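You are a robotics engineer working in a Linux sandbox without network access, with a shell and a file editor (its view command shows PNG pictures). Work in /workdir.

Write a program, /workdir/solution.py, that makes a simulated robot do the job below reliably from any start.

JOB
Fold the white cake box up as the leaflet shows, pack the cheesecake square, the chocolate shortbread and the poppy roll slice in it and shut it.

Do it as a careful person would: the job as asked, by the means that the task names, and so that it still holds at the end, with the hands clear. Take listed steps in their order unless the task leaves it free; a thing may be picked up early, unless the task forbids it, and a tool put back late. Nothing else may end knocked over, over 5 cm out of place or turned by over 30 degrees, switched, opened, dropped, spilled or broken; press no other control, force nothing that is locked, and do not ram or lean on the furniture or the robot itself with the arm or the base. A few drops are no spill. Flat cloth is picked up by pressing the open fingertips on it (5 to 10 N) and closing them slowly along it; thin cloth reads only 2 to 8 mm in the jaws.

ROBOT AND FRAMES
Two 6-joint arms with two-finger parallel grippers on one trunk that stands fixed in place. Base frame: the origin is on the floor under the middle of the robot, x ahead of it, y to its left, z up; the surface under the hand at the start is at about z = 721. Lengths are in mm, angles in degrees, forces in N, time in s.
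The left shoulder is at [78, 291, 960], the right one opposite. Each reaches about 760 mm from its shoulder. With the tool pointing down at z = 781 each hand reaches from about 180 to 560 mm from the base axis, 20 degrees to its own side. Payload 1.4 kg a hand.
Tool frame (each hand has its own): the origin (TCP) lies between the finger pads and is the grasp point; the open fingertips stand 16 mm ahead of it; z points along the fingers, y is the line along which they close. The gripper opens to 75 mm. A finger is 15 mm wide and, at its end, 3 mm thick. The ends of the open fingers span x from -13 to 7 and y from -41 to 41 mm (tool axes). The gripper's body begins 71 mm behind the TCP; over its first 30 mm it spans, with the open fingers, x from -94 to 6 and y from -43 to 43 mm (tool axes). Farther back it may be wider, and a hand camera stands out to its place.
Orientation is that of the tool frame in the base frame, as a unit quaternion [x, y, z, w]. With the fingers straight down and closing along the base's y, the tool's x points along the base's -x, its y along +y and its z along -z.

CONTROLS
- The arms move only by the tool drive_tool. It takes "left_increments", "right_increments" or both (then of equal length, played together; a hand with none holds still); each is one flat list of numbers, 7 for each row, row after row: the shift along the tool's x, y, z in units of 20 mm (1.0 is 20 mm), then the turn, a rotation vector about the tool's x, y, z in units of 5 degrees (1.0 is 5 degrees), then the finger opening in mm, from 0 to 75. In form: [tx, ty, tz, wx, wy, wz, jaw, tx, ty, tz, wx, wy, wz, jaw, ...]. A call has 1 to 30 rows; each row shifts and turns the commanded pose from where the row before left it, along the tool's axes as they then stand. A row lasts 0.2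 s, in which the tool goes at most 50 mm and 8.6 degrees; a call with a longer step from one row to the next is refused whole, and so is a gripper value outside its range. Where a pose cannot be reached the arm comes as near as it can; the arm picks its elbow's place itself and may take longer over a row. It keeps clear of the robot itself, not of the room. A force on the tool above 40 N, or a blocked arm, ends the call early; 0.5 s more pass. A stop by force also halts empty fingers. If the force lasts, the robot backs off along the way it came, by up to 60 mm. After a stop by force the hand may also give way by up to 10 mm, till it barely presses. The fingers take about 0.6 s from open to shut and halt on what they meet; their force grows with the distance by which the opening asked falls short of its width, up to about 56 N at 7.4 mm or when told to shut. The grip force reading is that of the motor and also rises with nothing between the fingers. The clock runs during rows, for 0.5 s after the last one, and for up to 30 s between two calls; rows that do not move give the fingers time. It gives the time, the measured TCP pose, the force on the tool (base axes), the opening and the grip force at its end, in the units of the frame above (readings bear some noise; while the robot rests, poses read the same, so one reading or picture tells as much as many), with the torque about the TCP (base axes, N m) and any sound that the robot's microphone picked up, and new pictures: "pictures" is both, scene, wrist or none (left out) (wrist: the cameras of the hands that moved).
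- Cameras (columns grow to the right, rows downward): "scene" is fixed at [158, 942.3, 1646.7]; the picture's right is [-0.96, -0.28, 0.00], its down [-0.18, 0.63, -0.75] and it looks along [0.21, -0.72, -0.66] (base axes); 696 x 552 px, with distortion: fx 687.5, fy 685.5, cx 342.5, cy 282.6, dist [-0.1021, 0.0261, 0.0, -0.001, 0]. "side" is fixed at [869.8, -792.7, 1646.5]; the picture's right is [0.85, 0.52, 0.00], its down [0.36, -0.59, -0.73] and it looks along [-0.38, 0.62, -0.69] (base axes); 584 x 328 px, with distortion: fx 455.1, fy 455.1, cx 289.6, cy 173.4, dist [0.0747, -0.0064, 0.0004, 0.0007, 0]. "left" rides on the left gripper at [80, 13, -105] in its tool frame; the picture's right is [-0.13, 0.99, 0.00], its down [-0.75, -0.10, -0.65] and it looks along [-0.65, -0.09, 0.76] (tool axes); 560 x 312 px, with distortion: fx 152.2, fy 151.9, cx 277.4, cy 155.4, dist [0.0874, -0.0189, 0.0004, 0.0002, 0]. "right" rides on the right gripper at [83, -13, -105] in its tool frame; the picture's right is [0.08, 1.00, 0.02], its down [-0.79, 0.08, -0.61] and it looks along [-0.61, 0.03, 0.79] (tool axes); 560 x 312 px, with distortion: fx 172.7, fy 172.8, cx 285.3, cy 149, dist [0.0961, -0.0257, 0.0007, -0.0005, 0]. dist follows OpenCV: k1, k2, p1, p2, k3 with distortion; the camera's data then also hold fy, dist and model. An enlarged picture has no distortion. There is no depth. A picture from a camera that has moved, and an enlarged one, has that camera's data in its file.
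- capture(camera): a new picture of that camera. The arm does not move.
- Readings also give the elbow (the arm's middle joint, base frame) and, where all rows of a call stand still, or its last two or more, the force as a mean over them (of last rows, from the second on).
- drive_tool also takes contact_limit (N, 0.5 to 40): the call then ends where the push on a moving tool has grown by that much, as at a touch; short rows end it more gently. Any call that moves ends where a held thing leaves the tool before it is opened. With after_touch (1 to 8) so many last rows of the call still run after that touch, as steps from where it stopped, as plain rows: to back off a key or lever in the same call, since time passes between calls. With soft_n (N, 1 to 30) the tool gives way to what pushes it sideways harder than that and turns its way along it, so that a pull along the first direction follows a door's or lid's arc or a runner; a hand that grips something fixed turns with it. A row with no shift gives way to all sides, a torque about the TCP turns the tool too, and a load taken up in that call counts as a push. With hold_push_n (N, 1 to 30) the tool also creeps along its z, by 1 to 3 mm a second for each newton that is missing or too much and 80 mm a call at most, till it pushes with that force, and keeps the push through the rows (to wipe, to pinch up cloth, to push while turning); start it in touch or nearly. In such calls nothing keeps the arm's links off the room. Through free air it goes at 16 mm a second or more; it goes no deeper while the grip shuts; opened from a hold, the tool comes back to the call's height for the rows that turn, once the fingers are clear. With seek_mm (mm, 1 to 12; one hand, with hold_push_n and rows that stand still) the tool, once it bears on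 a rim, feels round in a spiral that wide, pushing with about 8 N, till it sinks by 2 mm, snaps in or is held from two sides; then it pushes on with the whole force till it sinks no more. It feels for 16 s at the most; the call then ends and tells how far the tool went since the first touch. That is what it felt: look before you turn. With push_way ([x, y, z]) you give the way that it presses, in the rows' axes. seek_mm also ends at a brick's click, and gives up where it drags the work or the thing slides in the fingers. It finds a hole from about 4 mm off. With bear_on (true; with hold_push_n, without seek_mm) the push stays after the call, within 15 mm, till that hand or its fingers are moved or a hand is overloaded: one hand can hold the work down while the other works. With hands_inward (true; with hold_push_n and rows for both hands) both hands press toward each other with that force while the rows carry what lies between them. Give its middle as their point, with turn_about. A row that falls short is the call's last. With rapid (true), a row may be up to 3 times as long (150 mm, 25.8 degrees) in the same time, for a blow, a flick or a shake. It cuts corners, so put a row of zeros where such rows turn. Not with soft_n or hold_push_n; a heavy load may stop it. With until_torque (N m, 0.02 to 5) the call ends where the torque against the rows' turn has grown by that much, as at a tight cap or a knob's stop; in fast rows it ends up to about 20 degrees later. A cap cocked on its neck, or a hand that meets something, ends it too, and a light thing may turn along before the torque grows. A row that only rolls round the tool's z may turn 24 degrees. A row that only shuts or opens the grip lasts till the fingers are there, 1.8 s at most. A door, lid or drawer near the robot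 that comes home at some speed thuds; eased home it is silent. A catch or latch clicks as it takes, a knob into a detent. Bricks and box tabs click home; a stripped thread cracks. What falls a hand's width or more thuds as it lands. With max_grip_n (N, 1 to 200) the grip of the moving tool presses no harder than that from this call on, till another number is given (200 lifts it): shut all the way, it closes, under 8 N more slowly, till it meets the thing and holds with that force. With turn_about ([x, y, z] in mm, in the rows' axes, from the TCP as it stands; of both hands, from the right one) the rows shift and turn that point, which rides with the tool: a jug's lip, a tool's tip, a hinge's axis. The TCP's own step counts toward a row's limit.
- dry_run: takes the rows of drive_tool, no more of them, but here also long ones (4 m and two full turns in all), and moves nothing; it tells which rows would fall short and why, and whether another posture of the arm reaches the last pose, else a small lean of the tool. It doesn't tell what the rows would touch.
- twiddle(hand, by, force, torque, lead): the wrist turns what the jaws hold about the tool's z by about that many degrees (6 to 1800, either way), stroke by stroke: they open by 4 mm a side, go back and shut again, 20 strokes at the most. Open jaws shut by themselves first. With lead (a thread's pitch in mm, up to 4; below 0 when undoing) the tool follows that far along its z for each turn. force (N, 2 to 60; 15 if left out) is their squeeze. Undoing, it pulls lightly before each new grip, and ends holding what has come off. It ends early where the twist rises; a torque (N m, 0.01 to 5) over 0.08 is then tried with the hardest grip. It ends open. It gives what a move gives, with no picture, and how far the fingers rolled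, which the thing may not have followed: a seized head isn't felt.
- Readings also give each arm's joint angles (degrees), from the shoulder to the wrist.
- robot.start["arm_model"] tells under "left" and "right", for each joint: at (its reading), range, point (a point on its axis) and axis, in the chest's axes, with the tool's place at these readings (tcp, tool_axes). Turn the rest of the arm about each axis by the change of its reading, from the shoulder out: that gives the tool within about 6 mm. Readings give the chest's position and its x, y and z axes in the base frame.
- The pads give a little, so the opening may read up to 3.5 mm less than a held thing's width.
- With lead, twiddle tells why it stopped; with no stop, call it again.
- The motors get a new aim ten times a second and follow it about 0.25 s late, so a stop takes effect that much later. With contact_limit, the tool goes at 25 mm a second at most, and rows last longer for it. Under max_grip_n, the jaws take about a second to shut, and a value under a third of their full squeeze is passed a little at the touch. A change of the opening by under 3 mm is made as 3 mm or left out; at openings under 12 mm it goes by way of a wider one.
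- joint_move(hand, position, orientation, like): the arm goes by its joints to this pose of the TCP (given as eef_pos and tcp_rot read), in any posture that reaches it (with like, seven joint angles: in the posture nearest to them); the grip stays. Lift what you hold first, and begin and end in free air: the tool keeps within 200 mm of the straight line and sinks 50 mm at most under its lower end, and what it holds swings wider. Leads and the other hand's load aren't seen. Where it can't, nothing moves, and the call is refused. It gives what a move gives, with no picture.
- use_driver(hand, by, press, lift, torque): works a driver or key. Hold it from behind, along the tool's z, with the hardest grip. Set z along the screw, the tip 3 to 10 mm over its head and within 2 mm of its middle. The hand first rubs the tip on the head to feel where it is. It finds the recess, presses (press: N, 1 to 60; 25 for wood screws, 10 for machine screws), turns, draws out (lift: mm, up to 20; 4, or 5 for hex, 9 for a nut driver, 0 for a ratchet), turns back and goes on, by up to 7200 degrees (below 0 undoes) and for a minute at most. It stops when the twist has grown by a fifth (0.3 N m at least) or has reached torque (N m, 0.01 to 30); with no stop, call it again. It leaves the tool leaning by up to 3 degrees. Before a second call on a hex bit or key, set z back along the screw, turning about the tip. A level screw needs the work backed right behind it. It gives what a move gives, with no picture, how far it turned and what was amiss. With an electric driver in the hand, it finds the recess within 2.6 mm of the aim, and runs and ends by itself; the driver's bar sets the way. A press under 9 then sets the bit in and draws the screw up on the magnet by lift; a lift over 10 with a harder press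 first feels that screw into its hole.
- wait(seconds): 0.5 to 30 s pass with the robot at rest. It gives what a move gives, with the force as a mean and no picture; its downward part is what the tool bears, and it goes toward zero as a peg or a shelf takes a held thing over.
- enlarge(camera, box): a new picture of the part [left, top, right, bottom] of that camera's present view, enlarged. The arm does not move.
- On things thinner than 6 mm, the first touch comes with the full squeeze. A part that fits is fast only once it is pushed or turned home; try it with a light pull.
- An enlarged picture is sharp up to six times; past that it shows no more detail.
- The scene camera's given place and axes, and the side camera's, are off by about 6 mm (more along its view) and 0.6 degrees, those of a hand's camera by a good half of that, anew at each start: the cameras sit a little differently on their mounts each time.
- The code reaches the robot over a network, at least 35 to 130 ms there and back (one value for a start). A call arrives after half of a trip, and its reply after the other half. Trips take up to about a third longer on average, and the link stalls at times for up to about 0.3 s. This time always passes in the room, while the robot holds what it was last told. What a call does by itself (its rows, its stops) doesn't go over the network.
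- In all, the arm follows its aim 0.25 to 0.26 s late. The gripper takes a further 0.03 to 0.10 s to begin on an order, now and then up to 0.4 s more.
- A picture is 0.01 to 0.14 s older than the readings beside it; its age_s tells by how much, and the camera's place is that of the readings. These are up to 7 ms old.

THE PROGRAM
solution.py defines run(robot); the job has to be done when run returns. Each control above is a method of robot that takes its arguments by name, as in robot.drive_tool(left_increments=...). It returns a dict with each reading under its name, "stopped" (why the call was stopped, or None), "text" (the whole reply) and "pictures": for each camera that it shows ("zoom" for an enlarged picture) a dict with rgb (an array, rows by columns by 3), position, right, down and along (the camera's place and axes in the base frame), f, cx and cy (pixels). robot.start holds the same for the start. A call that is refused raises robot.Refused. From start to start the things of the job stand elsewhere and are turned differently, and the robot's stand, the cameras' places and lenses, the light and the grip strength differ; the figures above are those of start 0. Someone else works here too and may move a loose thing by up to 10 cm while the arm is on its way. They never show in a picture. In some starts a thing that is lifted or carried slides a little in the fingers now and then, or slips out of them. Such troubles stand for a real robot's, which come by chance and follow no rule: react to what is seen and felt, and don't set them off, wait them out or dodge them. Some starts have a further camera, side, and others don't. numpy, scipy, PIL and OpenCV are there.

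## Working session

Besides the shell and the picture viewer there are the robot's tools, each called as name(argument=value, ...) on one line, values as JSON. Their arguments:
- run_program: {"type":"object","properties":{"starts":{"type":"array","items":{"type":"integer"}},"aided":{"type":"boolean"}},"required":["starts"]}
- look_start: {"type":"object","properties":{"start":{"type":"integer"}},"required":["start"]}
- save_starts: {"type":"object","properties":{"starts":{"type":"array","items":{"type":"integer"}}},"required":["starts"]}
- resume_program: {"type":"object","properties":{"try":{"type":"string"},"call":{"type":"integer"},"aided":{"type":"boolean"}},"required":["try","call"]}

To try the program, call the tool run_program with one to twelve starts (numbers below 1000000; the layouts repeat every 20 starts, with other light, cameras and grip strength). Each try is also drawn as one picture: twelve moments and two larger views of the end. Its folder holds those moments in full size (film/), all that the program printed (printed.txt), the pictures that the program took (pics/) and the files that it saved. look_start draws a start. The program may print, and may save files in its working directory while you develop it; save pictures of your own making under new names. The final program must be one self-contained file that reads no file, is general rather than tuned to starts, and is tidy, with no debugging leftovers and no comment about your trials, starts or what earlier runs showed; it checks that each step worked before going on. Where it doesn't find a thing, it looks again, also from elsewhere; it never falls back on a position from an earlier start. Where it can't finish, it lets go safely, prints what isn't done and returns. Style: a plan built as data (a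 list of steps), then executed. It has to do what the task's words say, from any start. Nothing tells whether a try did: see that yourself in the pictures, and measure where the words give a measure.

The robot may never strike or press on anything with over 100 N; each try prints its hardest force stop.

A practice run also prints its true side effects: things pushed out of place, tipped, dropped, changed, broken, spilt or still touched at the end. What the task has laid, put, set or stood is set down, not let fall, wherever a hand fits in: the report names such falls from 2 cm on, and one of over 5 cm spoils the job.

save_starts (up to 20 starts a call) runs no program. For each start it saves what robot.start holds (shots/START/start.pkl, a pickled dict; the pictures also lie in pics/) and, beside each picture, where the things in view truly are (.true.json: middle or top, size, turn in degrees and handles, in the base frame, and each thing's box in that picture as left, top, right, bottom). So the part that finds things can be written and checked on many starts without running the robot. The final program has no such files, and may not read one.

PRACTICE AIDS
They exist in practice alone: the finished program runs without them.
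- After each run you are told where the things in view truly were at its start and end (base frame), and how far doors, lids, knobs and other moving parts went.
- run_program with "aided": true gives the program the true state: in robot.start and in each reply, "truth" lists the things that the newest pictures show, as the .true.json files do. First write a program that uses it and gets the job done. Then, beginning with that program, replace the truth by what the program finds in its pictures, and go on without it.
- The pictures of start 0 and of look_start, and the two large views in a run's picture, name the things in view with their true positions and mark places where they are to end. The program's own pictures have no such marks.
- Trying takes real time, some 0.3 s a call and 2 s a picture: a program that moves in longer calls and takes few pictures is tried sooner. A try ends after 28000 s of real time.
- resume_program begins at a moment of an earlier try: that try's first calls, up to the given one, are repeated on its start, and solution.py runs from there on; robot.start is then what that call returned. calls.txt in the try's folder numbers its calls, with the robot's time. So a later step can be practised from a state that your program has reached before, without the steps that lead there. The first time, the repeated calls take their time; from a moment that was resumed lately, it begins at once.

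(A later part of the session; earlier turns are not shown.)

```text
truly, parts that move: white cake box front wall turns from 90 (shut) to 0 (open) degrees: -0 at the start, -0 to 90.3 on the way, 89.5 at the end; white cake box wall top turns from 90 (shut) to 0 (open) degrees: -0 at the start, -0 to 100.2 on the way, 87.7 at the end; white cake box right front ear turns from 90 (shut) to 0 (open) degrees: -0 at the start, -21.2 to 159 on the way, 89.6 at the end; white cake box inner wall turns from 90 (shut) to 0 (open) degrees: -0 at the start, -0 to 108 on the way, 91.5 at the end; white cake box right side turns from 90 (shut) to 0 (open) degrees: 0 at the start, 0 to 150 on the way, 90.2 at the end; white cake box left lid wing turns from 90 (shut) to 0 (open) degrees: 0 at the start, 0 to 165.2 on the way, 96.9 at the end; white cake box lid turns from 90 (shut) to 0 (open) degrees: 0 at the start, -1.8 to 92.7 on the way, 92.7 at the end; white cake box left front ear turns from 90 (shut) to 0 (open) degrees: -0 at the start, -27.5 to 159.9 on the way, 89.6 at the end
The box is folded, packed and shut.

start 236: the program ran to its end; ended at 1111 s after 739 calls; force stops 1, the hardest at 40 N; side effects: none; picture: runs/088_start236/film.png
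truly, at the start (base frame, mm): white cake box middle [301.0, -9.0, 721.0], turned 166.0 degrees; cheesecake square middle [494.0, 203.0, 732.0], turned -166.0 degrees; white cake box inside top [301.0, -10.0, 722.0], turned 166.0 degrees; chocolate shortbread middle [518.0, 101.0, 731.0], turned -164.0 degrees; poppy roll slice middle [534.0, -28.0, 732.0], turned -141.0 degrees; white cake box left back ear middle [381.0, -148.0, 721.0], turned to 0.0 degrees (shut 90.0, open 0.0); white cake box back wall middle [273.0, -122.0, 721.0], turned to -0.0 degrees (shut 90.0, open 0.0); white cake box left side middle [410.0, -37.0, 721.0], turned to -0.0 degrees (shut 90.0, open 0.0); white cake box left lid wing middle [344.0, -259.0, 721.0], turned to 0.0 degrees (shut 90.0, open 0.0); white cake box wall top middle [336.0, 130.0, 721.0], turned to -0.0 degrees (shut 90.0, open 0.0); white cake box inner wall middle [343.0, 157.0, 721.0], turned to -0.0 degrees (shut 90.0, open 0.0); white cake box lid middle [245.0, -230.0, 721.0], turned to 0.0 degrees (shut 90.0, open 0.0); white cake box front wall middle [329.0, 103.0, 721.0], turned to -0.0 degrees (shut 90.0, open 0.0); white cake box right front ear middle [221.0, 131.0, 721.0], turned to -0.0 degrees (shut 90.0, open 0.0); white cake box right back ear middle [165.0, -93.0, 721.0], turned to 0.0 degrees (shut 90.0, open 0.0); white cake box left front ear middle [438.0, 76.0, 721.0], turned to -0.0 degrees (shut 90.0, open 0.0)
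truly, at the end (base frame, mm): white cake box middle [359.0, 146.0, 721.0], turned -175.0 degrees; cheesecake square middle [399.0, 121.0, 733.0], turned -176.0 degrees; white cake box inside top [359.0, 145.0, 722.0], turned -175.0 degrees; chocolate shortbread middle [329.0, 108.0, 731.0], turned -177.0 degrees; poppy roll slice middle [355.0, 175.0, 732.0], turned 137.0 degrees; white cake box wall top middle [352.0, 233.0, 773.0], turned to 90.6 degrees (shut 90.0, open 0.0); white cake box right front ear middle [295.0, 228.0, 746.0], turned to 89.6 degrees (shut 90.0, open 0.0); white cake box front wall middle [351.0, 235.0, 747.0], turned to 89.5 degrees (shut 90.0, open 0.0); white cake box inner wall middle [352.0, 230.0, 747.0], turned to 88.6 degrees (shut 90.0, open 0.0); white cake box lid flap middle [352.0, 227.0, 747.0], turned to 86.3 degrees (shut 90.0, open 0.0); white cake box left front ear middle [408.0, 238.0, 746.0], turned to 89.6 degrees (shut 90.0, open 0.0); white cake box right lid wing middle [279.0, 137.0, 750.0], turned to 95.8 degrees (shut 90.0, open 0.0); white cake box right side middle [274.0, 139.0, 747.0], turned to 90.8 degrees (shut 90.0, open 0.0); white cake box lid middle [359.0, 140.0, 771.0], turned to 93.6 degrees (shut 90.0, open 0.0); fork middle [270.0, -555.0, 766.0], turned 4.0 degrees; white cake box left lid wing middle [439.0, 150.0, 750.0], turned to 95.4 degrees (shut 90.0, open 0.0)
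truly, parts that move: white cake box left back ear turns from 90 (shut) to 0 (open) degrees: 0 at the start, -23.1 to 157.1 on the way, 89.5 at the end; white cake box back wall turns from 90 (shut) to 0 (open) degrees: -0 at the start, -22 to 90.5 on the way, 87.8 at the end; white cake box left side turns from 90 (shut) to 0 (open) degrees: -0 at the start, -0 to 150.6 on the way, 91 at the end; white cake box left lid wing turns from 90 (shut) to 0 (open) degrees: 0 at the start, 0 to 164.1 on the way, 95.4 at the end; white cake box wall top turns from 90 (shut) to 0 (open) degrees: -0 at the start, -0 to 100.7 on the way, 90.6 at the end; white cake box inner wall turns from 90 (shut) to 0 (open) degrees: -0 at the start, -0 to 107.3 on the way, 88.6 at the end; white cake box lid turns from 90 (shut) to 0 (open) degrees: 0 at the start, -1.8 to 93.6 on the way, 93.6 at the end; white cake box front wall turns from 90 (shut) to 0 (open) degrees: -0 at the start, -0 to 90.4 on the way, 89.5 at the end
Trouble on trying to prise the near side off the table: stopped in row 3 (left hand): the force on the tool passed its limit at 40 N (the readings are from after the stop); the commanded pose is now the measured one
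The box is folded, packed and shut.

start 240: the program ran to its end; ended at 1104 s after 710 calls; force stops 0; side effects: none; picture: runs/088_start240/film.png
truly, at the start (base frame, mm): white cake box middle [351.0, 98.0, 722.0], turned 177.0 degrees; cheesecake square middle [565.0, 123.0, 735.0], turned -146.0 degrees; white cake box inside top [351.0, 97.0, 723.0], turned 177.0 degrees; chocolate shortbread middle [541.0, -19.0, 734.0], turned 62.0 degrees; poppy roll slice middle [508.0, -118.0, 733.0], turned -67.0 degrees; white cake box lid middle [340.0, -129.0, 722.0], turned to 0.0 degrees (shut 90.0, open 0.0); white cake box right lid wing middle [236.0, -128.0, 722.0], turned to 0.0 degrees (shut 90.0, open 0.0); white cake box back wall middle [345.0, -18.0, 722.0], turned to -0.0 degrees (shut 90.0, open 0.0); white cake box right back ear middle [234.0, -11.0, 722.0], turned to 0.0 degrees (shut 90.0, open 0.0); white cake box left lid wing middle [443.0, -138.0, 722.0], turned to 0.0 degrees (shut 90.0, open 0.0); white cake box lid flap middle [334.0, -237.0, 722.0], turned to 0.0 degrees (shut 90.0, open 0.0); white cake box left back ear middle [457.0, -22.0, 722.0], turned to 0.0 degrees (shut 90.0, open 0.0); white cake box right front ear middle [245.0, 220.0, 722.0], turned to -0.0 degrees (shut 90.0, open 0.0); white cake box right side middle [239.0, 104.0, 722.0], turned to 0.0 degrees (shut 90.0, open 0.0); white cake box front wall middle [357.0, 214.0, 722.0], turned to -0.0 degrees (shut 90.0, open 0.0); white cake box wall top middle [358.0, 242.0, 722.0], turned to -0.0 degrees (shut 90.0, open 0.0)
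truly, at the end (base frame, mm): white cake box middle [361.0, 147.0, 722.0], turned -177.0 degrees; cheesecake square middle [400.0, 116.0, 735.0], turned -87.0 degrees; white cake box inside top [361.0, 146.0, 723.0], turned -177.0 degrees; chocolate shortbread middle [330.0, 112.0, 734.0], turned 93.0 degrees; poppy roll slice middle [357.0, 178.0, 733.0], turned 14.0 degrees; white cake box wall top middle [357.0, 235.0, 774.0], turned to 89.3 degrees (shut 90.0, open 0.0); white cake box right front ear middle [301.0, 232.0, 748.0], turned to 89.6 degrees (shut 90.0, open 0.0); white cake box front wall middle [357.0, 237.0, 748.0], turned to 89.5 degrees (shut 90.0, open 0.0); white cake box inner wall middle [357.0, 232.0, 749.0], turned to 89.9 degrees (shut 90.0, open 0.0); white cake box lid flap middle [357.0, 229.0, 751.0], turned to 87.1 degrees (shut 90.0, open 0.0); fork middle [133.0, -510.0, 768.0], turned -11.0 degrees; white cake box left front ear middle [413.0, 238.0, 748.0], turned to 89.6 degrees (shut 90.0, open 0.0); white cake box right lid wing middle [282.0, 141.0, 753.0], turned to 97.3 degrees (shut 90.0, open 0.0); white cake box right side middle [276.0, 143.0, 748.0], turned to 90.8 degrees (shut 90.0, open 0.0); white cake box lid middle [362.0, 142.0, 773.0], turned to 92.8 degrees (shut 90.0, open 0.0); white cake box left lid wing middle [441.0, 150.0, 753.0], turned to 97.2 degrees (shut 90.0, open 0.0)
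truly, parts that move: white cake box lid turns from 90 (shut) to 0 (open) degrees: 0 at the start, -3 to 92.8 on the way, 92.8 at the end; white cake box right lid wing turns from 90 (shut) to 0 (open) degrees: 0 at the start, 0 to 166.4 on the way, 97.3 at the end; white cake box back wall turns from 90 (shut) to 0 (open) degrees: -0 at the start, -5.6 to 90.5 on the way, 87.7 at the end; white cake box right back ear turns from 90 (shut) to 0 (open) degrees: 0 at the start, -17 to 158.5 on the way, 89.5 at the end; white cake box left lid wing turns from 90 (shut) to 0 (open) degrees: 0 at the start, 0 to 166.3 on the way, 97.2 at the end; white cake box lid flap turns from 90 (shut) to 0 (open) degrees: 0 at the start, 0 to 121.5 on the way, 87.1 at the end; white cake box left back ear turns from 90 (shut) to 0 (open) degrees: 0 at the start, -14.7 to 158.7 on the way, 89.5 at the end; white cake box right front ear turns from 90 (shut) to 0 (open) degrees: -0 at the start, -17 to 159.8 on the way, 89.6 at the end
The box is folded, packed and shut.

start 242: the program ran to its end; ended at 77 s after 61 calls; force stops 0; side effects: none; picture: runs/088_start242/film.png
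truly, at the start (base frame, mm): white cake box middle [308.0, 171.0, 714.0], turned -174.0 degrees; cheesecake square middle [480.0, 250.0, 727.0], turned 11.0 degrees; white cake box inside top [308.0, 169.0, 715.0], turned -174.0 degrees; chocolate shortbread middle [465.0, 411.0, 722.0], turned 90.0 degrees; poppy roll slice middle [507.0, 70.0, 725.0], turned -1.0 degrees; white cake box back wall middle [319.0, 55.0, 714.0], turned to -0.0 degrees (shut 90.0, open 0.0); white cake box right back ear middle [208.0, 45.0, 714.0], turned to 0.0 degrees (shut 90.0, open 0.0); white cake box lid middle [330.0, -56.0, 714.0], turned to 0.0 degrees (shut 90.0, open 0.0); white cake box right lid wing middle [228.0, -70.0, 714.0], turned to 0.0 degrees (shut 90.0, open 0.0); white cake box inner wall middle [291.0, 342.0, 714.0], turned to -0.0 degrees (shut 90.0, open 0.0); white cake box wall top middle [294.0, 314.0, 714.0], turned to -0.0 degrees (shut 90.0, open 0.0); white cake box front wall middle [297.0, 286.0, 714.0], turned to -0.0 degrees (shut 90.0, open 0.0); white cake box left front ear middle [408.0, 297.0, 714.0], turned to -0.0 degrees (shut 90.0, open 0.0); white cake box left back ear middle [430.0, 67.0, 714.0], turned to 0.0 degrees (shut 90.0, open 0.0); white cake box left lid wing middle [434.0, -50.0, 714.0], turned to 0.0 degrees (shut 90.0, open 0.0); white cake box right side middle [196.0, 160.0, 714.0], turned to 0.0 degrees (shut 90.0, open 0.0)
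truly, at the end (base frame, mm): white cake box middle [308.0, 171.0, 714.0], turned -174.0 degrees; cheesecake square middle [480.0, 250.0, 727.0], turned 11.0 degrees; white cake box inside top [308.0, 169.0, 715.0], turned -174.0 degrees; chocolate shortbread middle [465.0, 411.0, 722.0], turned 90.0 degrees; poppy roll slice middle [507.0, 70.0, 725.0], turned -1.0 degrees; fork middle [351.0, -408.0, 759.0], turned 13.0 degrees; white cake box inner wall middle [291.0, 342.0, 714.0], turned to -0.0 degrees (shut 90.0, open 0.0); white cake box wall top middle [294.0, 314.0, 714.0], turned to -0.0 degrees (shut 90.0, open 0.0); white cake box front wall middle [297.0, 286.0, 714.0], turned to -0.0 degrees (shut 90.0, open 0.0); white cake box right front ear middle [185.0, 275.0, 714.0], turned to -0.0 degrees (shut 90.0, open 0.0); white cake box left front ear middle [408.0, 297.0, 714.0], turned to -0.0 degrees (shut 90.0, open 0.0); white cake box right side middle [196.0, 160.0, 714.0], turned to 0.0 degrees (shut 90.0, open 0.0); white cake box lid flap middle [341.0, -163.0, 714.0], turned to 0.0 degrees (shut 90.0, open 0.0); white cake box left side middle [420.0, 182.0, 714.0], turned to 0.0 degrees (shut 90.0, open 0.0); boiled egg half middle [435.0, -571.0, 769.0], turned -165.0 degrees; white cake box right lid wing middle [228.0, -70.0, 714.0], turned to 0.0 degrees (shut 90.0, open 0.0)
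truly, parts that move: white cake box back wall turns from 90 (shut) to 0 (open) degrees: -0 at the start, -0 to -0 on the way, -0 at the end; white cake box right back ear turns from 90 (shut) to 0 (open) degrees: 0 at the start, 0 to 0 on the way, 0 at the end; white cake box lid turns from 90 (shut) to 0 (open) degrees: 0 at the start, 0 to 0 on the way, 0 at the end; white cake box right lid wing turns from 90 (shut) to 0 (open) degrees: 0 at the start, 0 to 0 on the way, 0 at the end; white cake box inner wall turns from 90 (shut) to 0 (open) degrees: -0 at the start, -0 to -0 on the way, -0 at the end; white cake box wall top turns from 90 (shut) to 0 (open) degrees: -0 at the start, -0 to -0 on the way, -0 at the end; white cake box front wall turns from 90 (shut) to 0 (open) degrees: -0 at the start, -0 to -0 on the way, -0 at the end; white cake box left front ear turns from 90 (shut) to 0 (open) degrees: -0 at the start, -0 to -0 on the way, -0 at the end
Trouble on trying to find the blank: the flat blank is not seen lying still
Trouble on trying to find the blank: the flat blank is not seen lying still
Trouble on trying to find the blank: the flat blank is not seen lying still
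Trouble on trying to find the blank: the flat blank is not seen lying still
Stopped, since 4 tries to find the blank have failed. Not done: find the blank; take the pastries off the card; prise the far side off the table; stand the far side up; crease the far side square; prise the near side off the table; stand the near side up; crease the near side square; turn the far front ear in; turn the near front ear in; roll the front wall over the ears; turn the far back ear in; turn the near back ear in; raise the back wall and the lid; prise the far wing off the table; stand the far wing up; crease the far wing square; prise the near wing off the table; stand the near wing up; crease the near wing square; prise the flap off the table; stand the flap up; pack the cheesecake square; pack the chocolate shortbread; pack the poppy roll slice; shut the lid

start 244: the program ran to its end; ended at 1161 s after 774 calls; force stops 0; side effects: none; picture: runs/088_start244/film.png
truly, at the start (base frame, mm): white cake box middle [399.0, -67.0, 725.0], turned -179.0 degrees; cheesecake square middle [650.0, 23.0, 735.0], turned 171.0 degrees; white cake box inside top [399.0, -68.0, 726.0], turned -179.0 degrees; chocolate shortbread middle [607.0, -240.0, 736.0], turned 90.0 degrees; poppy roll slice middle [529.0, -297.0, 737.0], turned 88.0 degrees; white cake box right front ear middle [286.0, 48.0, 725.0], turned to -0.0 degrees (shut 90.0, open 0.0); white cake box wall top middle [397.0, 77.0, 725.0], turned to 0.0 degrees (shut 90.0, open 0.0); white cake box inner wall middle [397.0, 105.0, 725.0], turned to 0.0 degrees (shut 90.0, open 0.0); white cake box front wall middle [398.0, 49.0, 725.0], turned to -0.0 degrees (shut 90.0, open 0.0); white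 cake box right lid wing middle [299.0, -300.0, 725.0], turned to 0.0 degrees (shut 90.0, open 0.0); white cake box right side middle [287.0, -68.0, 725.0], turned to 0.0 degrees (shut 90.0, open 0.0); white cake box lid middle [402.0, -295.0, 725.0], turned to 0.0 degrees (shut 90.0, open 0.0); white cake box left front ear middle [509.0, 51.0, 725.0], turned to -0.0 degrees (shut 90.0, open 0.0); white cake box right back ear middle [289.0, -183.0, 725.0], turned to 0.0 degrees (shut 90.0, open 0.0); white cake box back wall middle [401.0, -183.0, 725.0], turned to 0.0 degrees (shut 90.0, open 0.0); white cake box lid flap middle [404.0, -403.0, 725.0], turned to -0.0 degrees (shut 90.0, open 0.0)
truly, at the end (base frame, mm): white cake box middle [376.0, 135.0, 725.0], turned 179.0 degrees; cheesecake square middle [412.0, 96.0, 737.0], turned 178.0 degrees; white cake box inside top [376.0, 134.0, 726.0], turned 179.0 degrees; chocolate shortbread middle [335.0, 105.0, 736.0], turned 86.0 degrees; poppy roll slice middle [375.0, 169.0, 737.0], turned 129.0 degrees; white cake box right front ear middle [321.0, 223.0, 751.0], turned to 89.6 degrees (shut 90.0, open 0.0); white cake box wall top middle [377.0, 222.0, 777.0], turned to 87.9 degrees (shut 90.0, open 0.0); white cake box front wall middle [377.0, 225.0, 751.0], turned to 89.5 degrees (shut 90.0, open 0.0); white cake box inner wall middle [377.0, 219.0, 752.0], turned to 91.3 degrees (shut 90.0, open 0.0); white cake box lid flap middle [377.0, 216.0, 752.0], turned to 86.6 degrees (shut 90.0, open 0.0); white cake box right lid wing middle [296.0, 134.0, 755.0], turned to 98.4 degrees (shut 90.0, open 0.0); white cake box right side middle [290.0, 136.0, 751.0], turned to 90.6 degrees (shut 90.0,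 open 0.0); white cake box left front ear middle [434.0, 221.0, 751.0], turned to 89.6 degrees (shut 90.0, open 0.0); white cake box lid middle [376.0, 129.0, 776.0], turned to 93.3 degrees (shut 90.0, open 0.0); white cake box left lid wing middle [456.0, 131.0, 755.0], turned to 96.3 degrees (shut 90.0, open 0.0); white cake box left side middle [462.0, 133.0, 751.0], turned to 90.7 degrees (shut 90.0, open 0.0)
truly, parts that move: white cake box right front ear turns from 90 (shut) to 0 (open) degrees: -0 at the start, -26 to 159.4 on the way, 89.6 at the end; white cake box wall top turns from 90 (shut) to 0 (open) degrees: 0 at the start, 0 to 102.5 on the way, 87.9 at the end; white cake box inner wall turns from 90 (shut) to 0 (open) degrees: 0 at the start, 0 to 106.5 on the way, 91.3 at the end; white cake box front wall turns from 90 (shut) to 0 (open) degrees: -0 at the start, -0 to 90.5 on the way, 89.5 at the end; white cake box right lid wing turns from 90 (shut) to 0 (open) degrees: 0 at the start, 0 to 167.6 on the way, 98.4 at the end; white cake box right side turns from 90 (shut) to 0 (open) degrees: 0 at the start, 0 to 151.8 on the way, 90.6 at the end; white cake box lid turns from 90 (shut) to 0 (open) degrees: 0 at the start, -3 to 93.3 on the way, 93.3 at the end; white cake box left front ear turns from 90 (shut) to 0 (open) degrees: -0 at the start, -30.4 to 160 on the way, 89.6 at the end
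Trouble on trying to pack the poppy roll slice: the poppy roll slice has moved
The box is folded, packed and shut.

start 247: the program ran to its end; ended at 1039 s after 681 calls; force stops 0; side effects: none; picture: runs/088_start247/film.png
truly, at the start (base frame, mm): white cake box middle [356.0, 236.0, 721.0], turned -178.0 degrees; cheesecake square middle [510.0, -99.0, 732.0], turned 75.0 degrees; white cake box inside top [356.0, 235.0, 722.0], turned -178.0 degrees; chocolate shortbread middle [543.0, 100.0, 733.0], turned -89.0 degrees; poppy roll slice middle [534.0, 275.0, 733.0], turned 113.0 degrees; fork middle [260.0, -468.0, 766.0], turned 2.0 degrees; white cake box front wall middle [353.0, 352.0, 721.0], turned to -0.0 degrees (shut 90.0, open 0.0); white cake box wall top middle [352.0, 380.0, 721.0], turned to -0.0 degrees (shut 90.0, open 0.0); white cake box inner wall middle [351.0, 408.0, 721.0], turned to -0.0 degrees (shut 90.0, open 0.0); white cake box right front ear middle [241.0, 349.0, 721.0], turned to -0.0 degrees (shut 90.0, open 0.0); folded daffodil napkin middle [649.0, -442.0, 837.0], turned 67.0 degrees; white cake box left front ear middle [465.0, 356.0, 721.0], turned to -0.0 degrees (shut 90.0, open 0.0); white cake box right side middle [244.0, 233.0, 721.0], turned to 0.0 degrees (shut 90.0, open 0.0); boiled egg half middle [309.0, -645.0, 777.0], turned -176.0 degrees; white cake box left side middle [468.0, 239.0, 721.0], turned to 0.0 degrees (shut 90.0, open 0.0); soup plate middle [309.0, -663.0, 784.0], turned -107.0 degrees
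truly, at the end (base frame, mm): white cake box middle [385.0, 155.0, 721.0], turned -178.0 degrees; cheesecake square middle [427.0, 121.0, 734.0], turned 92.0 degrees; white cake box inside top [385.0, 154.0, 722.0], turned -178.0 degrees; chocolate shortbread middle [349.0, 120.0, 733.0], turned -89.0 degrees; poppy roll slice middle [382.0, 184.0, 734.0], turned 45.0 degrees; fork middle [260.0, -468.0, 766.0], turned 2.0 degrees; white cake box wall top middle [383.0, 243.0, 773.0], turned to 88.1 degrees (shut 90.0, open 0.0); white cake box right front ear middle [326.0, 241.0, 747.0], turned to 89.6 degrees (shut 90.0, open 0.0); white cake box front wall middle [383.0, 245.0, 747.0], turned to 89.5 degrees (shut 90.0, open 0.0); white cake box inner wall middle [383.0, 240.0, 748.0], turned to 91.1 degrees (shut 90.0, open 0.0); white cake box lid flap middle [383.0, 237.0, 749.0], turned to 87.1 degrees (shut 90.0, open 0.0); white cake box right lid wing middle [305.0, 151.0, 752.0], turned to 96.7 degrees (shut 90.0, open 0.0); white cake box right side middle [299.0, 153.0, 747.0], turned to 90.6 degrees (shut 90.0, open 0.0); white cake box left front ear middle [439.0, 244.0, 747.0], turned to 89.6 degrees (shut 90.0, open 0.0); white cake box lid middle [385.0, 150.0, 772.0], turned to 92.8 degrees (shut 90.0, open 0.0); white cake box left lid wing middle [465.0, 156.0, 752.0], turned to 97.7 degrees (shut 90.0, open 0.0)
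truly, parts that move: white cake box front wall turns from 90 (shut) to 0 (open) degrees: -0 at the start, -0 to 90.5 on the way, 89.5 at the end; white cake box wall top turns from 90 (shut) to 0 (open) degrees: -0 at the start, -0 to 102.3 on the way, 88.1 at the end; white cake box inner wall turns from 90 (shut) to 0 (open) degrees: -0 at the start, -0 to 105.7 on the way, 91.1 at the end; white cake box right front ear turns from 90 (shut) to 0 (open) degrees: -0 at the start, -23.2 to 159.3 on the way, 89.6 at the end; white cake box left front ear turns from 90 (shut) to 0 (open) degrees: -0 at the start, -27.5 to 160.1 on the way, 89.6 at the end; white cake box right side turns from 90 (shut) to 0 (open) degrees: 0 at the start, 0 to 150.7 on the way, 90.6 at the end; white cake box left side turns from 90 (shut) to 0 (open) degrees: 0 at the start, 0 to 153 on the way, 90.6 at the end; white cake box back wall turns from 90 (shut) to 0 (open) degrees: -0 at the start, -5.9 to 90.5 on the way, 87.9 at the end
The box is folded, packed and shut.

start 250: the program ran to its end; ended at 1246 s after 767 calls; force stops 0; side effects: none; picture: runs/088_start250/film.png
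truly, at the start (base frame, mm): white cake box middle [365.0, 168.0, 718.0], turned 164.0 degrees; cheesecake square middle [557.0, 148.0, 729.0], turned -171.0 degrees; white cake box inside top [364.0, 167.0, 719.0], turned 164.0 degrees; chocolate shortbread middle [514.0, -57.0, 730.0], turned -109.0 degrees; poppy roll slice middle [434.0, -184.0, 729.0], turned 0.0 degrees; folded daffodil napkin middle [464.0, -571.0, 832.0], turned 45.0 degrees; fork middle [77.0, -498.0, 764.0], turned -15.0 degrees; white cake box right side middle [257.0, 199.0, 718.0], turned to 0.0 degrees (shut 90.0, open 0.0); white cake box back wall middle [332.0, 57.0, 718.0], turned to -0.0 degrees (shut 90.0, open 0.0); white cake box right back ear middle [225.0, 89.0, 718.0], turned to 0.0 degrees (shut 90.0, open 0.0); white cake box left side middle [472.0, 136.0, 718.0], turned to 0.0 degrees (shut 90.0, open 0.0); white cake box front wall middle [397.0, 279.0, 718.0], turned to -0.0 degrees (shut 90.0, open 0.0); white cake box right front ear middle [290.0, 311.0, 718.0], turned to -0.0 degrees (shut 90.0, open 0.0); white cake box left back ear middle [440.0, 26.0, 718.0], turned to 0.0 degrees (shut 90.0, open 0.0); white cake box lid middle [301.0, -51.0, 718.0], turned to 0.0 degrees (shut 90.0, open 0.0); white cake box right lid wing middle [201.0, -26.0, 718.0], turned to 0.0 degrees (shut 90.0, open 0.0)
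truly, at the end (base frame, mm): white cake box middle [363.0, 201.0, 718.0], turned 178.0 degrees; cheesecake square middle [403.0, 159.0, 730.0], turned 177.0 degrees; white cake box inside top [363.0, 200.0, 719.0], turned 178.0 degrees; chocolate shortbread middle [325.0, 167.0, 730.0], turned -92.0 degrees; white cake box right front ear middle [309.0, 290.0, 744.0], turned to 89.6 degrees (shut 90.0, open 0.0); white cake box wall top middle [366.0, 289.0, 770.0], turned to 87.6 degrees (shut 90.0, open 0.0); white cake box lid flap middle [366.0, 282.0, 748.0], turned to 87.5 degrees (shut 90.0, open 0.0); white cake box front wall middle [366.0, 291.0, 744.0], turned to 89.5 degrees (shut 90.0, open 0.0); white cake box inner wall middle [366.0, 286.0, 745.0], turned to 91.6 degrees (shut 90.0, open 0.0); white cake box right lid wing middle [284.0, 202.0, 750.0], turned to 98.4 degrees (shut 90.0, open 0.0); white cake box right side middle [277.0, 204.0, 744.0], turned to 90.2 degrees (shut 90.0, open 0.0); white cake box lid middle [363.0, 196.0, 770.0], turned to 92.3 degrees (shut 90.0, open 0.0); white cake box left front ear middle [423.0, 287.0, 744.0], turned to 89.6 degrees (shut 90.0, open 0.0); fork middle [77.0, -498.0, 764.0], turned -15.0 degrees; white cake box right back ear middle [302.0, 116.0, 744.0], turned to 89.5 degrees (shut 90.0, open 0.0); white cake box left lid wing middle [443.0, 197.0, 750.0], turned to 98.0 degrees (shut 90.0, open 0.0)
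truly, parts that move: white cake box right side turns from 90 (shut) to 0 (open) degrees: 0 at the start, 0 to 148.5 on the way, 90.2 at the end; white cake box back wall turns from 90 (shut) to 0 (open) degrees: -0 at the start, -18.9 to 90.5 on the way, 87.7 at the end; white cake box right back ear turns from 90 (shut) to 0 (open) degrees: 0 at the start, -18 to 159 on the way, 89.5 at the end; white cake box left side turns from 90 (shut) to 0 (open) degrees: 0 at the start, 0 to 150.4 on the way, 90.1 at the end; white cake box front wall turns from 90 (shut) to 0 (open) degrees: -0 at the start, -0.2 to 90.3 on the way, 89.5 at the end; white cake box right front ear turns from 90 (shut) to 0 (open) degrees: -0 at the start, -17.5 to 159.9 on the way, 89.6 at the end; white cake box left back ear turns from 90 (shut) to 0 (open) degrees: 0 at the start, -22.6 to 160.3 on the way, 89.5 at the end; white cake box lid turns from 90 (shut) to 0 (open) degrees: 0 at the start, -3 to 92.3 on the way, 92.3 at the end
The box is folded, packed and shut.

start 251: the program ran to its end; ended at 1176 s after 735 calls; force stops 0; side effects: none; picture: runs/088_start251/film.png
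truly, at the start (base frame, mm): white cake box middle [291.0, 139.0, 721.0], turned -172.0 degrees; cheesecake square middle [519.0, 40.0, 734.0], turned -83.0 degrees; white cake box inside top [291.0, 138.0, 722.0], turned -172.0 degrees; chocolate shortbread middle [495.0, 227.0, 733.0], turned 104.0 degrees; poppy roll slice middle [523.0, -107.0, 731.0], turned -107.0 degrees; white cake box left front ear middle [387.0, 269.0, 721.0], turned to -0.0 degrees (shut 90.0, open 0.0); white cake box wall top middle [272.0, 282.0, 721.0], turned to -0.0 degrees (shut 90.0, open 0.0); white cake box front wall middle [276.0, 254.0, 721.0], turned to -0.0 degrees (shut 90.0, open 0.0); white cake box inner wall middle [269.0, 310.0, 721.0], turned to -0.0 degrees (shut 90.0, open 0.0); white cake box lid middle [321.0, -86.0, 721.0], turned to 0.0 degrees (shut 90.0, open 0.0); white cake box right lid wing middle [219.0, -104.0, 721.0], turned to 0.0 degrees (shut 90.0, open 0.0); white cake box left side middle [402.0, 154.0, 721.0], turned to 0.0 degrees (shut 90.0, open 0.0); white cake box back wall middle [306.0, 25.0, 721.0], turned to -0.0 degrees (shut 90.0, open 0.0); white cake box right back ear middle [195.0, 11.0, 721.0], turned to 0.0 degrees (shut 90.0, open 0.0); white cake box left lid wing middle [424.0, -77.0, 721.0], turned to 0.0 degrees (shut 90.0, open 0.0); white cake box lid flap middle [335.0, -193.0, 721.0], turned to 0.0 degrees (shut 90.0, open 0.0)
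truly, at the end (base frame, mm): white cake box middle [346.0, 129.0, 721.0], turned -178.0 degrees; cheesecake square middle [384.0, 94.0, 734.0], turned -88.0 degrees; white cake box inside top [346.0, 128.0, 722.0], turned -178.0 degrees; chocolate shortbread middle [309.0, 93.0, 733.0], turned 89.0 degrees; poppy roll slice middle [342.0, 164.0, 733.0], turned -10.0 degrees; fork middle [273.0, -471.0, 766.0], turned 7.0 degrees; white cake box wall top middle [342.0, 217.0, 773.0], turned to 88.3 degrees (shut 90.0, open 0.0); white cake box right front ear middle [285.0, 214.0, 747.0], turned to 89.6 degrees (shut 90.0, open 0.0); white cake box front wall middle [342.0, 219.0, 747.0], turned to 89.5 degrees (shut 90.0, open 0.0); white cake box lid flap middle [342.0, 210.0, 751.0], turned to 87.6 degrees (shut 90.0, open 0.0); white cake box inner wall middle [342.0, 214.0, 748.0], turned to 90.9 degrees (shut 90.0, open 0.0); white cake box right lid wing middle [266.0, 124.0, 753.0], turned to 97.6 degrees (shut 90.0, open 0.0); white cake box right side middle [259.0, 125.0, 747.0], turned to 89.6 degrees (shut 90.0, open 0.0); white cake box lid middle [346.0, 123.0, 773.0], turned to 92.2 degrees (shut 90.0, open 0.0); white cake box left lid wing middle [425.0, 130.0, 752.0], turned to 97.2 degrees (shut 90.0, open 0.0); white cake box left side middle [431.0, 132.0, 747.0], turned to 90.4 degrees (shut 90.0, open 0.0)
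truly, parts that move: white cake box left front ear turns from 90 (shut) to 0 (open) degrees: -0 at the start, -25.9 to 159.8 on the way, 89.6 at the end; white cake box wall top turns from 90 (shut) to 0 (open) degrees: -0 at the start, -0 to 101.9 on the way, 88.3 at the end; white cake box front wall turns from 90 (shut) to 0 (open) degrees: -0 at the start, -0.4 to 90.4 on the way, 89.5 at the end; white cake box inner wall turns from 90 (shut) to 0 (open) degrees: -0 at the start, -0 to 106.3 on the way, 90.9 at the end; white cake box lid turns from 90 (shut) to 0 (open) degrees: 0 at the start, -2.9 to 92.2 on the way, 92.2 at the end; white cake box right lid wing turns from 90 (shut) to 0 (open) degrees: 0 at the start, 0 to 166.7 on the way, 97.6 at the end; white cake box left side turns from 90 (shut) to 0 (open) degrees: 0 at the start, 0 to 151.8 on the way, 90.4 at the end; white cake box back wall turns from 90 (shut) to 0 (open) degrees: -0 at the start, -16.6 to 90.5 on the way, 87.7 at the end
Trouble on trying to pack the poppy roll slice: stopped in row 7 (right hand): the held thing left the tool; the commanded pose is now the measured one
The box is folded, packed and shut.

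start 254: the program ran to its end; ended at 1154 s after 852 calls; force stops 1, the hardest at 40 N; side effects: none; picture: runs/088_start254/film.png
truly, at the start (base frame, mm): white cake box middle [285.0, 33.0, 718.0], turned 175.0 degrees; cheesecake square middle [354.0, -326.0, 729.0], turned 157.0 degrees; white cake box inside top [285.0, 32.0, 719.0], turned 175.0 degrees; chocolate shortbread middle [449.0, -127.0, 729.0], turned 170.0 degrees; poppy roll slice middle [483.0, 89.0, 727.0], turned -56.0 degrees; white cake box left side middle [397.0, 22.0, 718.0], turned to 0.0 degrees (shut 90.0, open 0.0); white cake box front wall middle [296.0, 148.0, 718.0], turned to -0.0 degrees (shut 90.0, open 0.0); white cake box left front ear middle [407.0, 138.0, 718.0], turned to -0.0 degrees (shut 90.0, open 0.0); white cake box wall top middle [299.0, 176.0, 718.0], turned to -0.0 degrees (shut 90.0, open 0.0); white cake box inner wall middle [301.0, 204.0, 718.0], turned to -0.0 degrees (shut 90.0, open 0.0); white cake box right side middle [173.0, 44.0, 718.0], turned to 0.0 degrees (shut 90.0, open 0.0); white cake box back wall middle [274.0, -82.0, 718.0], turned to -0.0 degrees (shut 90.0, open 0.0); white cake box left back ear middle [385.0, -92.0, 718.0], turned to 0.0 degrees (shut 90.0, open 0.0); white cake box right front ear middle [185.0, 160.0, 718.0], turned to -0.0 degrees (shut 90.0, open 0.0); white cake box lid middle [263.0, -194.0, 718.0], turned to 0.0 degrees (shut 90.0, open 0.0); white cake box left lid wing middle [366.0, -207.0, 718.0], turned to 0.0 degrees (shut 90.0, open 0.0)
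truly, at the end (base frame, mm): white cake box middle [352.0, 152.0, 718.0], turned 172.0 degrees; cheesecake square middle [381.0, 113.0, 731.0], turned 172.0 degrees; white cake box inside top [352.0, 151.0, 719.0], turned 172.0 degrees; chocolate shortbread middle [315.0, 118.0, 729.0], turned 173.0 degrees; poppy roll slice middle [354.0, 184.0, 729.0], turned 33.0 degrees; white cake box right front ear middle [307.0, 246.0, 744.0], turned to 89.6 degrees (shut 90.0, open 0.0); white cake box wall top middle [364.0, 239.0, 771.0], turned to 88.7 degrees (shut 90.0, open 0.0); white cake box front wall middle [364.0, 241.0, 745.0], turned to 89.5 degrees (shut 90.0, open 0.0); white cake box inner wall middle [363.0, 236.0, 745.0], turned to 90.5 degrees (shut 90.0, open 0.0); white cake box right side middle [267.0, 163.0, 745.0], turned to 89.7 degrees (shut 90.0, open 0.0); white cake box lid flap middle [310.0, -165.0, 753.0], turned to 67.4 degrees (shut 90.0, open 0.0); white cake box left front ear middle [419.0, 231.0, 744.0], turned to 89.6 degrees (shut 90.0, open 0.0); white cake box left side middle [437.0, 141.0, 745.0], turned to 91.4 degrees (shut 90.0, open 0.0); white cake box right back ear middle [283.0, 74.0, 744.0], turned to 92.1 degrees (shut 90.0, open 0.0); white cake box right lid wing middle [243.0, -65.0, 746.0], turned to 97.3 degrees (shut 90.0, open 0.0); white cake box lid middle [322.0, -74.0, 726.0], turned to 4.7 degrees (shut 90.0, open 0.0)
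truly, parts that move: white cake box left side turns from 90 (shut) to 0 (open) degrees: 0 at the start, 0 to 153.5 on the way, 91.4 at the end; white cake box front wall turns from 90 (shut) to 0 (open) degrees: -0 at the start, -0 to 90.5 on the way, 89.5 at the end; white cake box left front ear turns from 90 (shut) to 0 (open) degrees: -0 at the start, -28.9 to 160.2 on the way, 89.6 at the end; white cake box wall top turns from 90 (shut) to 0 (open) degrees: -0 at the start, -0 to 101.9 on the way, 88.7 at the end; white cake box inner wall turns from 90 (shut) to 0 (open) degrees: -0 at the start, -0 to 106.3 on the way, 90.5 at the end; white cake box right side turns from 90 (shut) to 0 (open) degrees: 0 at the start, 0 to 152 on the way, 89.7 at the end; white cake box back wall turns from 90 (shut) to 0 (open) degrees: -0 at the start, -7.3 to 32.3 on the way, -0 at the end; white cake box left back ear turns from 90 (shut) to 0 (open) degrees: 0 at the start, -29.5 to 158.9 on the way, 92.2 at the end
Trouble on trying to prise the near side off the table: stopped in row 1 (left hand): the force on the tool passed its limit at 40 N (the readings are from after the stop); the commanded pose is now the measured one
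Trouble on trying to pack the chocolate shortbread: the chocolate shortbread has moved
Trouble on trying to pack the chocolate shortbread: there is no room for it
Trouble on trying to pack the chocolate shortbread: there is no room for it
Trouble on trying to pack the chocolate shortbread: there is no room for it
Trouble on trying to pack the chocolate shortbread: there is no room for it
Trouble on trying to pack the chocolate shortbread: there is no room for it
Trouble on trying to pack the chocolate shortbread: there is no room for it
Trouble on trying to pack the chocolate shortbread: there is no room for it
Trouble on trying to pack the chocolate shortbread: there is no room for it
Stopped, since 10 tries to pack the chocolate shortbread have failed. Not done: pack the chocolate shortbread; shut the lid

start 258: the program ran to its end; ended at 1162 s after 748 calls; force stops 1, the hardest at 40 N; side effects: none; picture: runs/088_start258/film.png
truly, at the start (base frame, mm): white cake box middle [264.0, 30.0, 728.0], turned -174.0 degrees; cheesecake square middle [507.0, 130.0, 741.0], turned -83.0 degrees; white cake box inside top [264.0, 29.0, 729.0], turned -174.0 degrees; chocolate shortbread middle [518.0, 38.0, 738.0], turned -92.0 degrees; poppy roll slice middle [504.0, -137.0, 738.0], turned -94.0 degrees; white cake box left front ear middle [362.0, 158.0, 728.0], turned to -0.0 degrees (shut 90.0, open 0.0); white cake box front wall middle [251.0, 145.0, 728.0], turned to -0.0 degrees (shut 90.0, open 0.0); white cake box left side middle [375.0, 43.0, 728.0], turned to 0.0 degrees (shut 90.0, open 0.0); white cake box wall top middle [248.0, 174.0, 728.0], turned to -0.0 degrees (shut 90.0, open 0.0); white cake box inner wall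 middle [245.0, 201.0, 728.0], turned to -0.0 degrees (shut 90.0, open 0.0); white cake box back wall middle [277.0, -85.0, 728.0], turned to -0.0 degrees (shut 90.0, open 0.0); white cake box right back ear middle [166.0, -96.0, 728.0], turned to 0.0 degrees (shut 90.0, open 0.0); white cake box lid middle [289.0, -196.0, 728.0], turned to 0.0 degrees (shut 90.0, open 0.0); white cake box left back ear middle [388.0, -72.0, 728.0], turned to 0.0 degrees (shut 90.0, open 0.0); white cake box right front ear middle [140.0, 134.0, 728.0], turned to -0.0 degrees (shut 90.0, open 0.0); white cake box right side middle [152.0, 18.0, 728.0], turned to -0.0 degrees (shut 90.0, open 0.0)
truly, at the end (base frame, mm): white cake box middle [344.0, 158.0, 728.0], turned -176.0 degrees; cheesecake square middle [380.0, 127.0, 741.0], turned -87.0 degrees; chocolate shortbread middle [319.0, 121.0, 738.0], turned -86.0 degrees; poppy roll slice middle [338.0, 188.0, 740.0], turned -114.0 degrees; white cake box wall top middle [338.0, 245.0, 780.0], turned to 88.5 degrees (shut 90.0, open 0.0); white cake box front wall middle [338.0, 247.0, 754.0], turned to 89.5 degrees (shut 90.0, open 0.0); white cake box lid flap middle [338.0, 239.0, 759.0], turned to 87.8 degrees (shut 90.0, open 0.0); white cake box inner wall middle [338.0, 242.0, 755.0], turned to 90.7 degrees (shut 90.0, open 0.0); white cake box right lid wing middle [264.0, 151.0, 760.0], turned to 97.7 degrees (shut 90.0, open 0.0); fork middle [282.0, -539.0, 774.0], turned 7.0 degrees; white cake box right side middle [258.0, 152.0, 754.0], turned to 90.9 degrees (shut 90.0, open 0.0); white cake box lid middle [344.0, 152.0, 780.0], turned to 92.0 degrees (shut 90.0, open 0.0); white cake box left lid wing middle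 [423.0, 161.0, 760.0], turned to 97.3 degrees (shut 90.0, open 0.0); white cake box left side middle [429.0, 163.0, 754.0], turned to 90.8 degrees (shut 90.0, open 0.0); white cake box right back ear middle [292.0, 67.0, 753.0], turned to 89.5 degrees (shut 90.0, open 0.0); white cake box back wall middle [350.0, 67.0, 754.0], turned to 87.7 degrees (shut 90.0, open 0.0)
truly, parts that move: white cake box left front ear turns from 90 (shut) to 0 (open) degrees: -0 at the start, -19.1 to 159.6 on the way, 89.6 at the end; white cake box front wall turns from 90 (shut) to 0 (open) degrees: -0 at the start, -0 to 90.4 on the way, 89.5 at the end; white cake box left side turns from 90 (shut) to 0 (open) degrees: 0 at the start, 0 to 149.2 on the way, 90.8 at the end; white cake box wall top turns from 90 (shut) to 0 (open) degrees: -0 at the start, -0.1 to 102 on the way, 88.5 at the end; white cake box inner wall turns from 90 (shut) to 0 (open) degrees: -0 at the start, -0 to 106.2 on the way, 90.7 at the end; white cake box back wall turns from 90 (shut) to 0 (open) degrees: -0 at the start, -21 to 90.5 on the way, 87.7 at the end; white cake box right back ear turns from 90 (shut) to 0 (open) degrees: 0 at the start, -19.6 to 158.5 on the way, 89.5 at the end; white cake box lid turns from 90 (shut) to 0 (open) degrees: 0 at the start, -2.9 to 92 on the way, 92 at the end
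Trouble on trying to prise the far side off the table: stopped in row 1 (left hand): the force on the tool passed its limit at 40 N (the readings are from after the stop); the commanded pose is now the measured one
Trouble on trying to pack the chocolate shortbread: the chocolate shortbread has moved
The box is folded, packed and shut.
```

```bash
cd /workdir; ls -la runs/088_start222 | cut -c25-; cat runs/088_start222/printed.txt | tail -5 | cut -c1-300; tail -8 runs/088_start222/log.txt | cut -c1-200; tail -4 runs/088_start222/calls.txt; ./lg 088_start254 640 | cut -c1-520 | head -9
```

```text
nt    4096 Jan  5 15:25 .
nt    4096 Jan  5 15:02 ..
nt   13688 Jan  1  1970 calls.txt
nt    4096 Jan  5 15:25 film
nt 1425931 Jan  1  1970 film.png
nt   24181 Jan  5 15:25 log.txt
nt   20480 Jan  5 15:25 pics
nt       0 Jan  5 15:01 printed.txt
nt  123417 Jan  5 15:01 solution.py
    #624 l[31 -33 95] e[-6 2 1] w47.8 g2 che[1 -2 -2]t1  
    #628 l[28 -33 94] e[-8 2 0] w47.8 g3 che[2 -1 -2]t1  
    #629 l[37 -35 95] e[0 0 0] w47.8 g3 che[1 -1 -2]t0  
    #630 l[30 -33 7] e[-6 2 1] w47.8 g3 che[2 -1 -0]t1 box[327,310,714]y7t1 chee[32,-32,15]  
    #631 l[31 -34 7] e[-6 1 1] w63.7 box[327,310,714]y7t0 bw=0 chee[32,-32,13]  
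    #632 l[34 -34 96] e[-2 1 2] w63.7  
  look#635 box[327,310,714]y7t0 bw=0 chee[32,-32,13] |[0.5 2.1 0.6]
#638 pack the chocolate shortbread cpu62
638 1000.1 s capture
639 1000.5 s capture
640 1000.5 s capture
641 1000.7 s capture
088_start254 #642 |bw+4 merit 14.4 pack R (28 90) 28 (35 -35) 90 #646 bw=0 |[0.9 2.5 0.7] inspect 97.9 [-1. -0.1 0. ] -1.1 49.9
#655 r[31 -494 7] e[3 0 1] w42.4 g6 che[-5 1 -7]t0 {stopped: stopped in row 2 (R hand): held thing L tool; commanded pose is now measured one stopped in #671 box[367,166,719]y-5t0 lid=4 chee[32,-34,12] |
#674 pack chocolate shortbread #682 |[-2.7 0.6 0.7] move 5.2 [347. 153. -7.] #691 box[352,152,718]y-8t0 sN=90 chee[34,-35,13] |[-2.3 -1.7 1. ] merit 14.8 pack R (8 90) 8 (-35 -35) 90 #696 lid=5 fl=67 | inspect 100 [16.3 1.9 0. ] 6.6 50.8 PRINT Trouble on trying to pack chocolate shortbread: chocolate shortbread has moved
#703 pack chocolate shortbread merit 14.8 pack R (12 90) 12 (-35 -35) 90 inspect 95.8 [-0.3 -0.5 0. ] 0.7 50.7 #729 choc[-32,-39,11] |
#732 pack poppy roll slice merit 14.6 pack L (20 180) 20 (0 31) 0 gone [chocolate shortbread] found chocolate shortbread [411.4 235.9 717.6] #740 |[-3.5 3.2 1.2] inspect 97.2 [-0.3 0.5 0. ] -0 54.3 #760 popp[-2,32,11] |[-0.7 2.1 0.9]
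#763 pack chocolate shortbread PRINT Trouble on trying to pack chocolate shortbread: there is no room for it #774 |[-0.7 2.1 0.9]
#774 pack chocolate shortbread #777 |[-0.7 2.1 0.9] PRINT Trouble on trying to pack chocolate shortbread: there is no room for it #780 |[-0.7 2.2 0.9] #785 |[-0.7 2.2 0.9]
#785 pack chocolate shortbread #788 |[-0.7 2.1 0.9] PRINT Trouble on trying to pack chocolate shortbread: there is no room for it #791 |[-0.7 2.1 0.9] #796 |[-0.7 2.2 0.9]
#796 pack chocolate shortbread #799 |[-0.7 2.2 0.9] PRINT Trouble on trying to pack chocolate shortbread: there is no room for it #802 |[-0.7 2.2 0.9] #807 |[-0.7 2.2 0.9]
```

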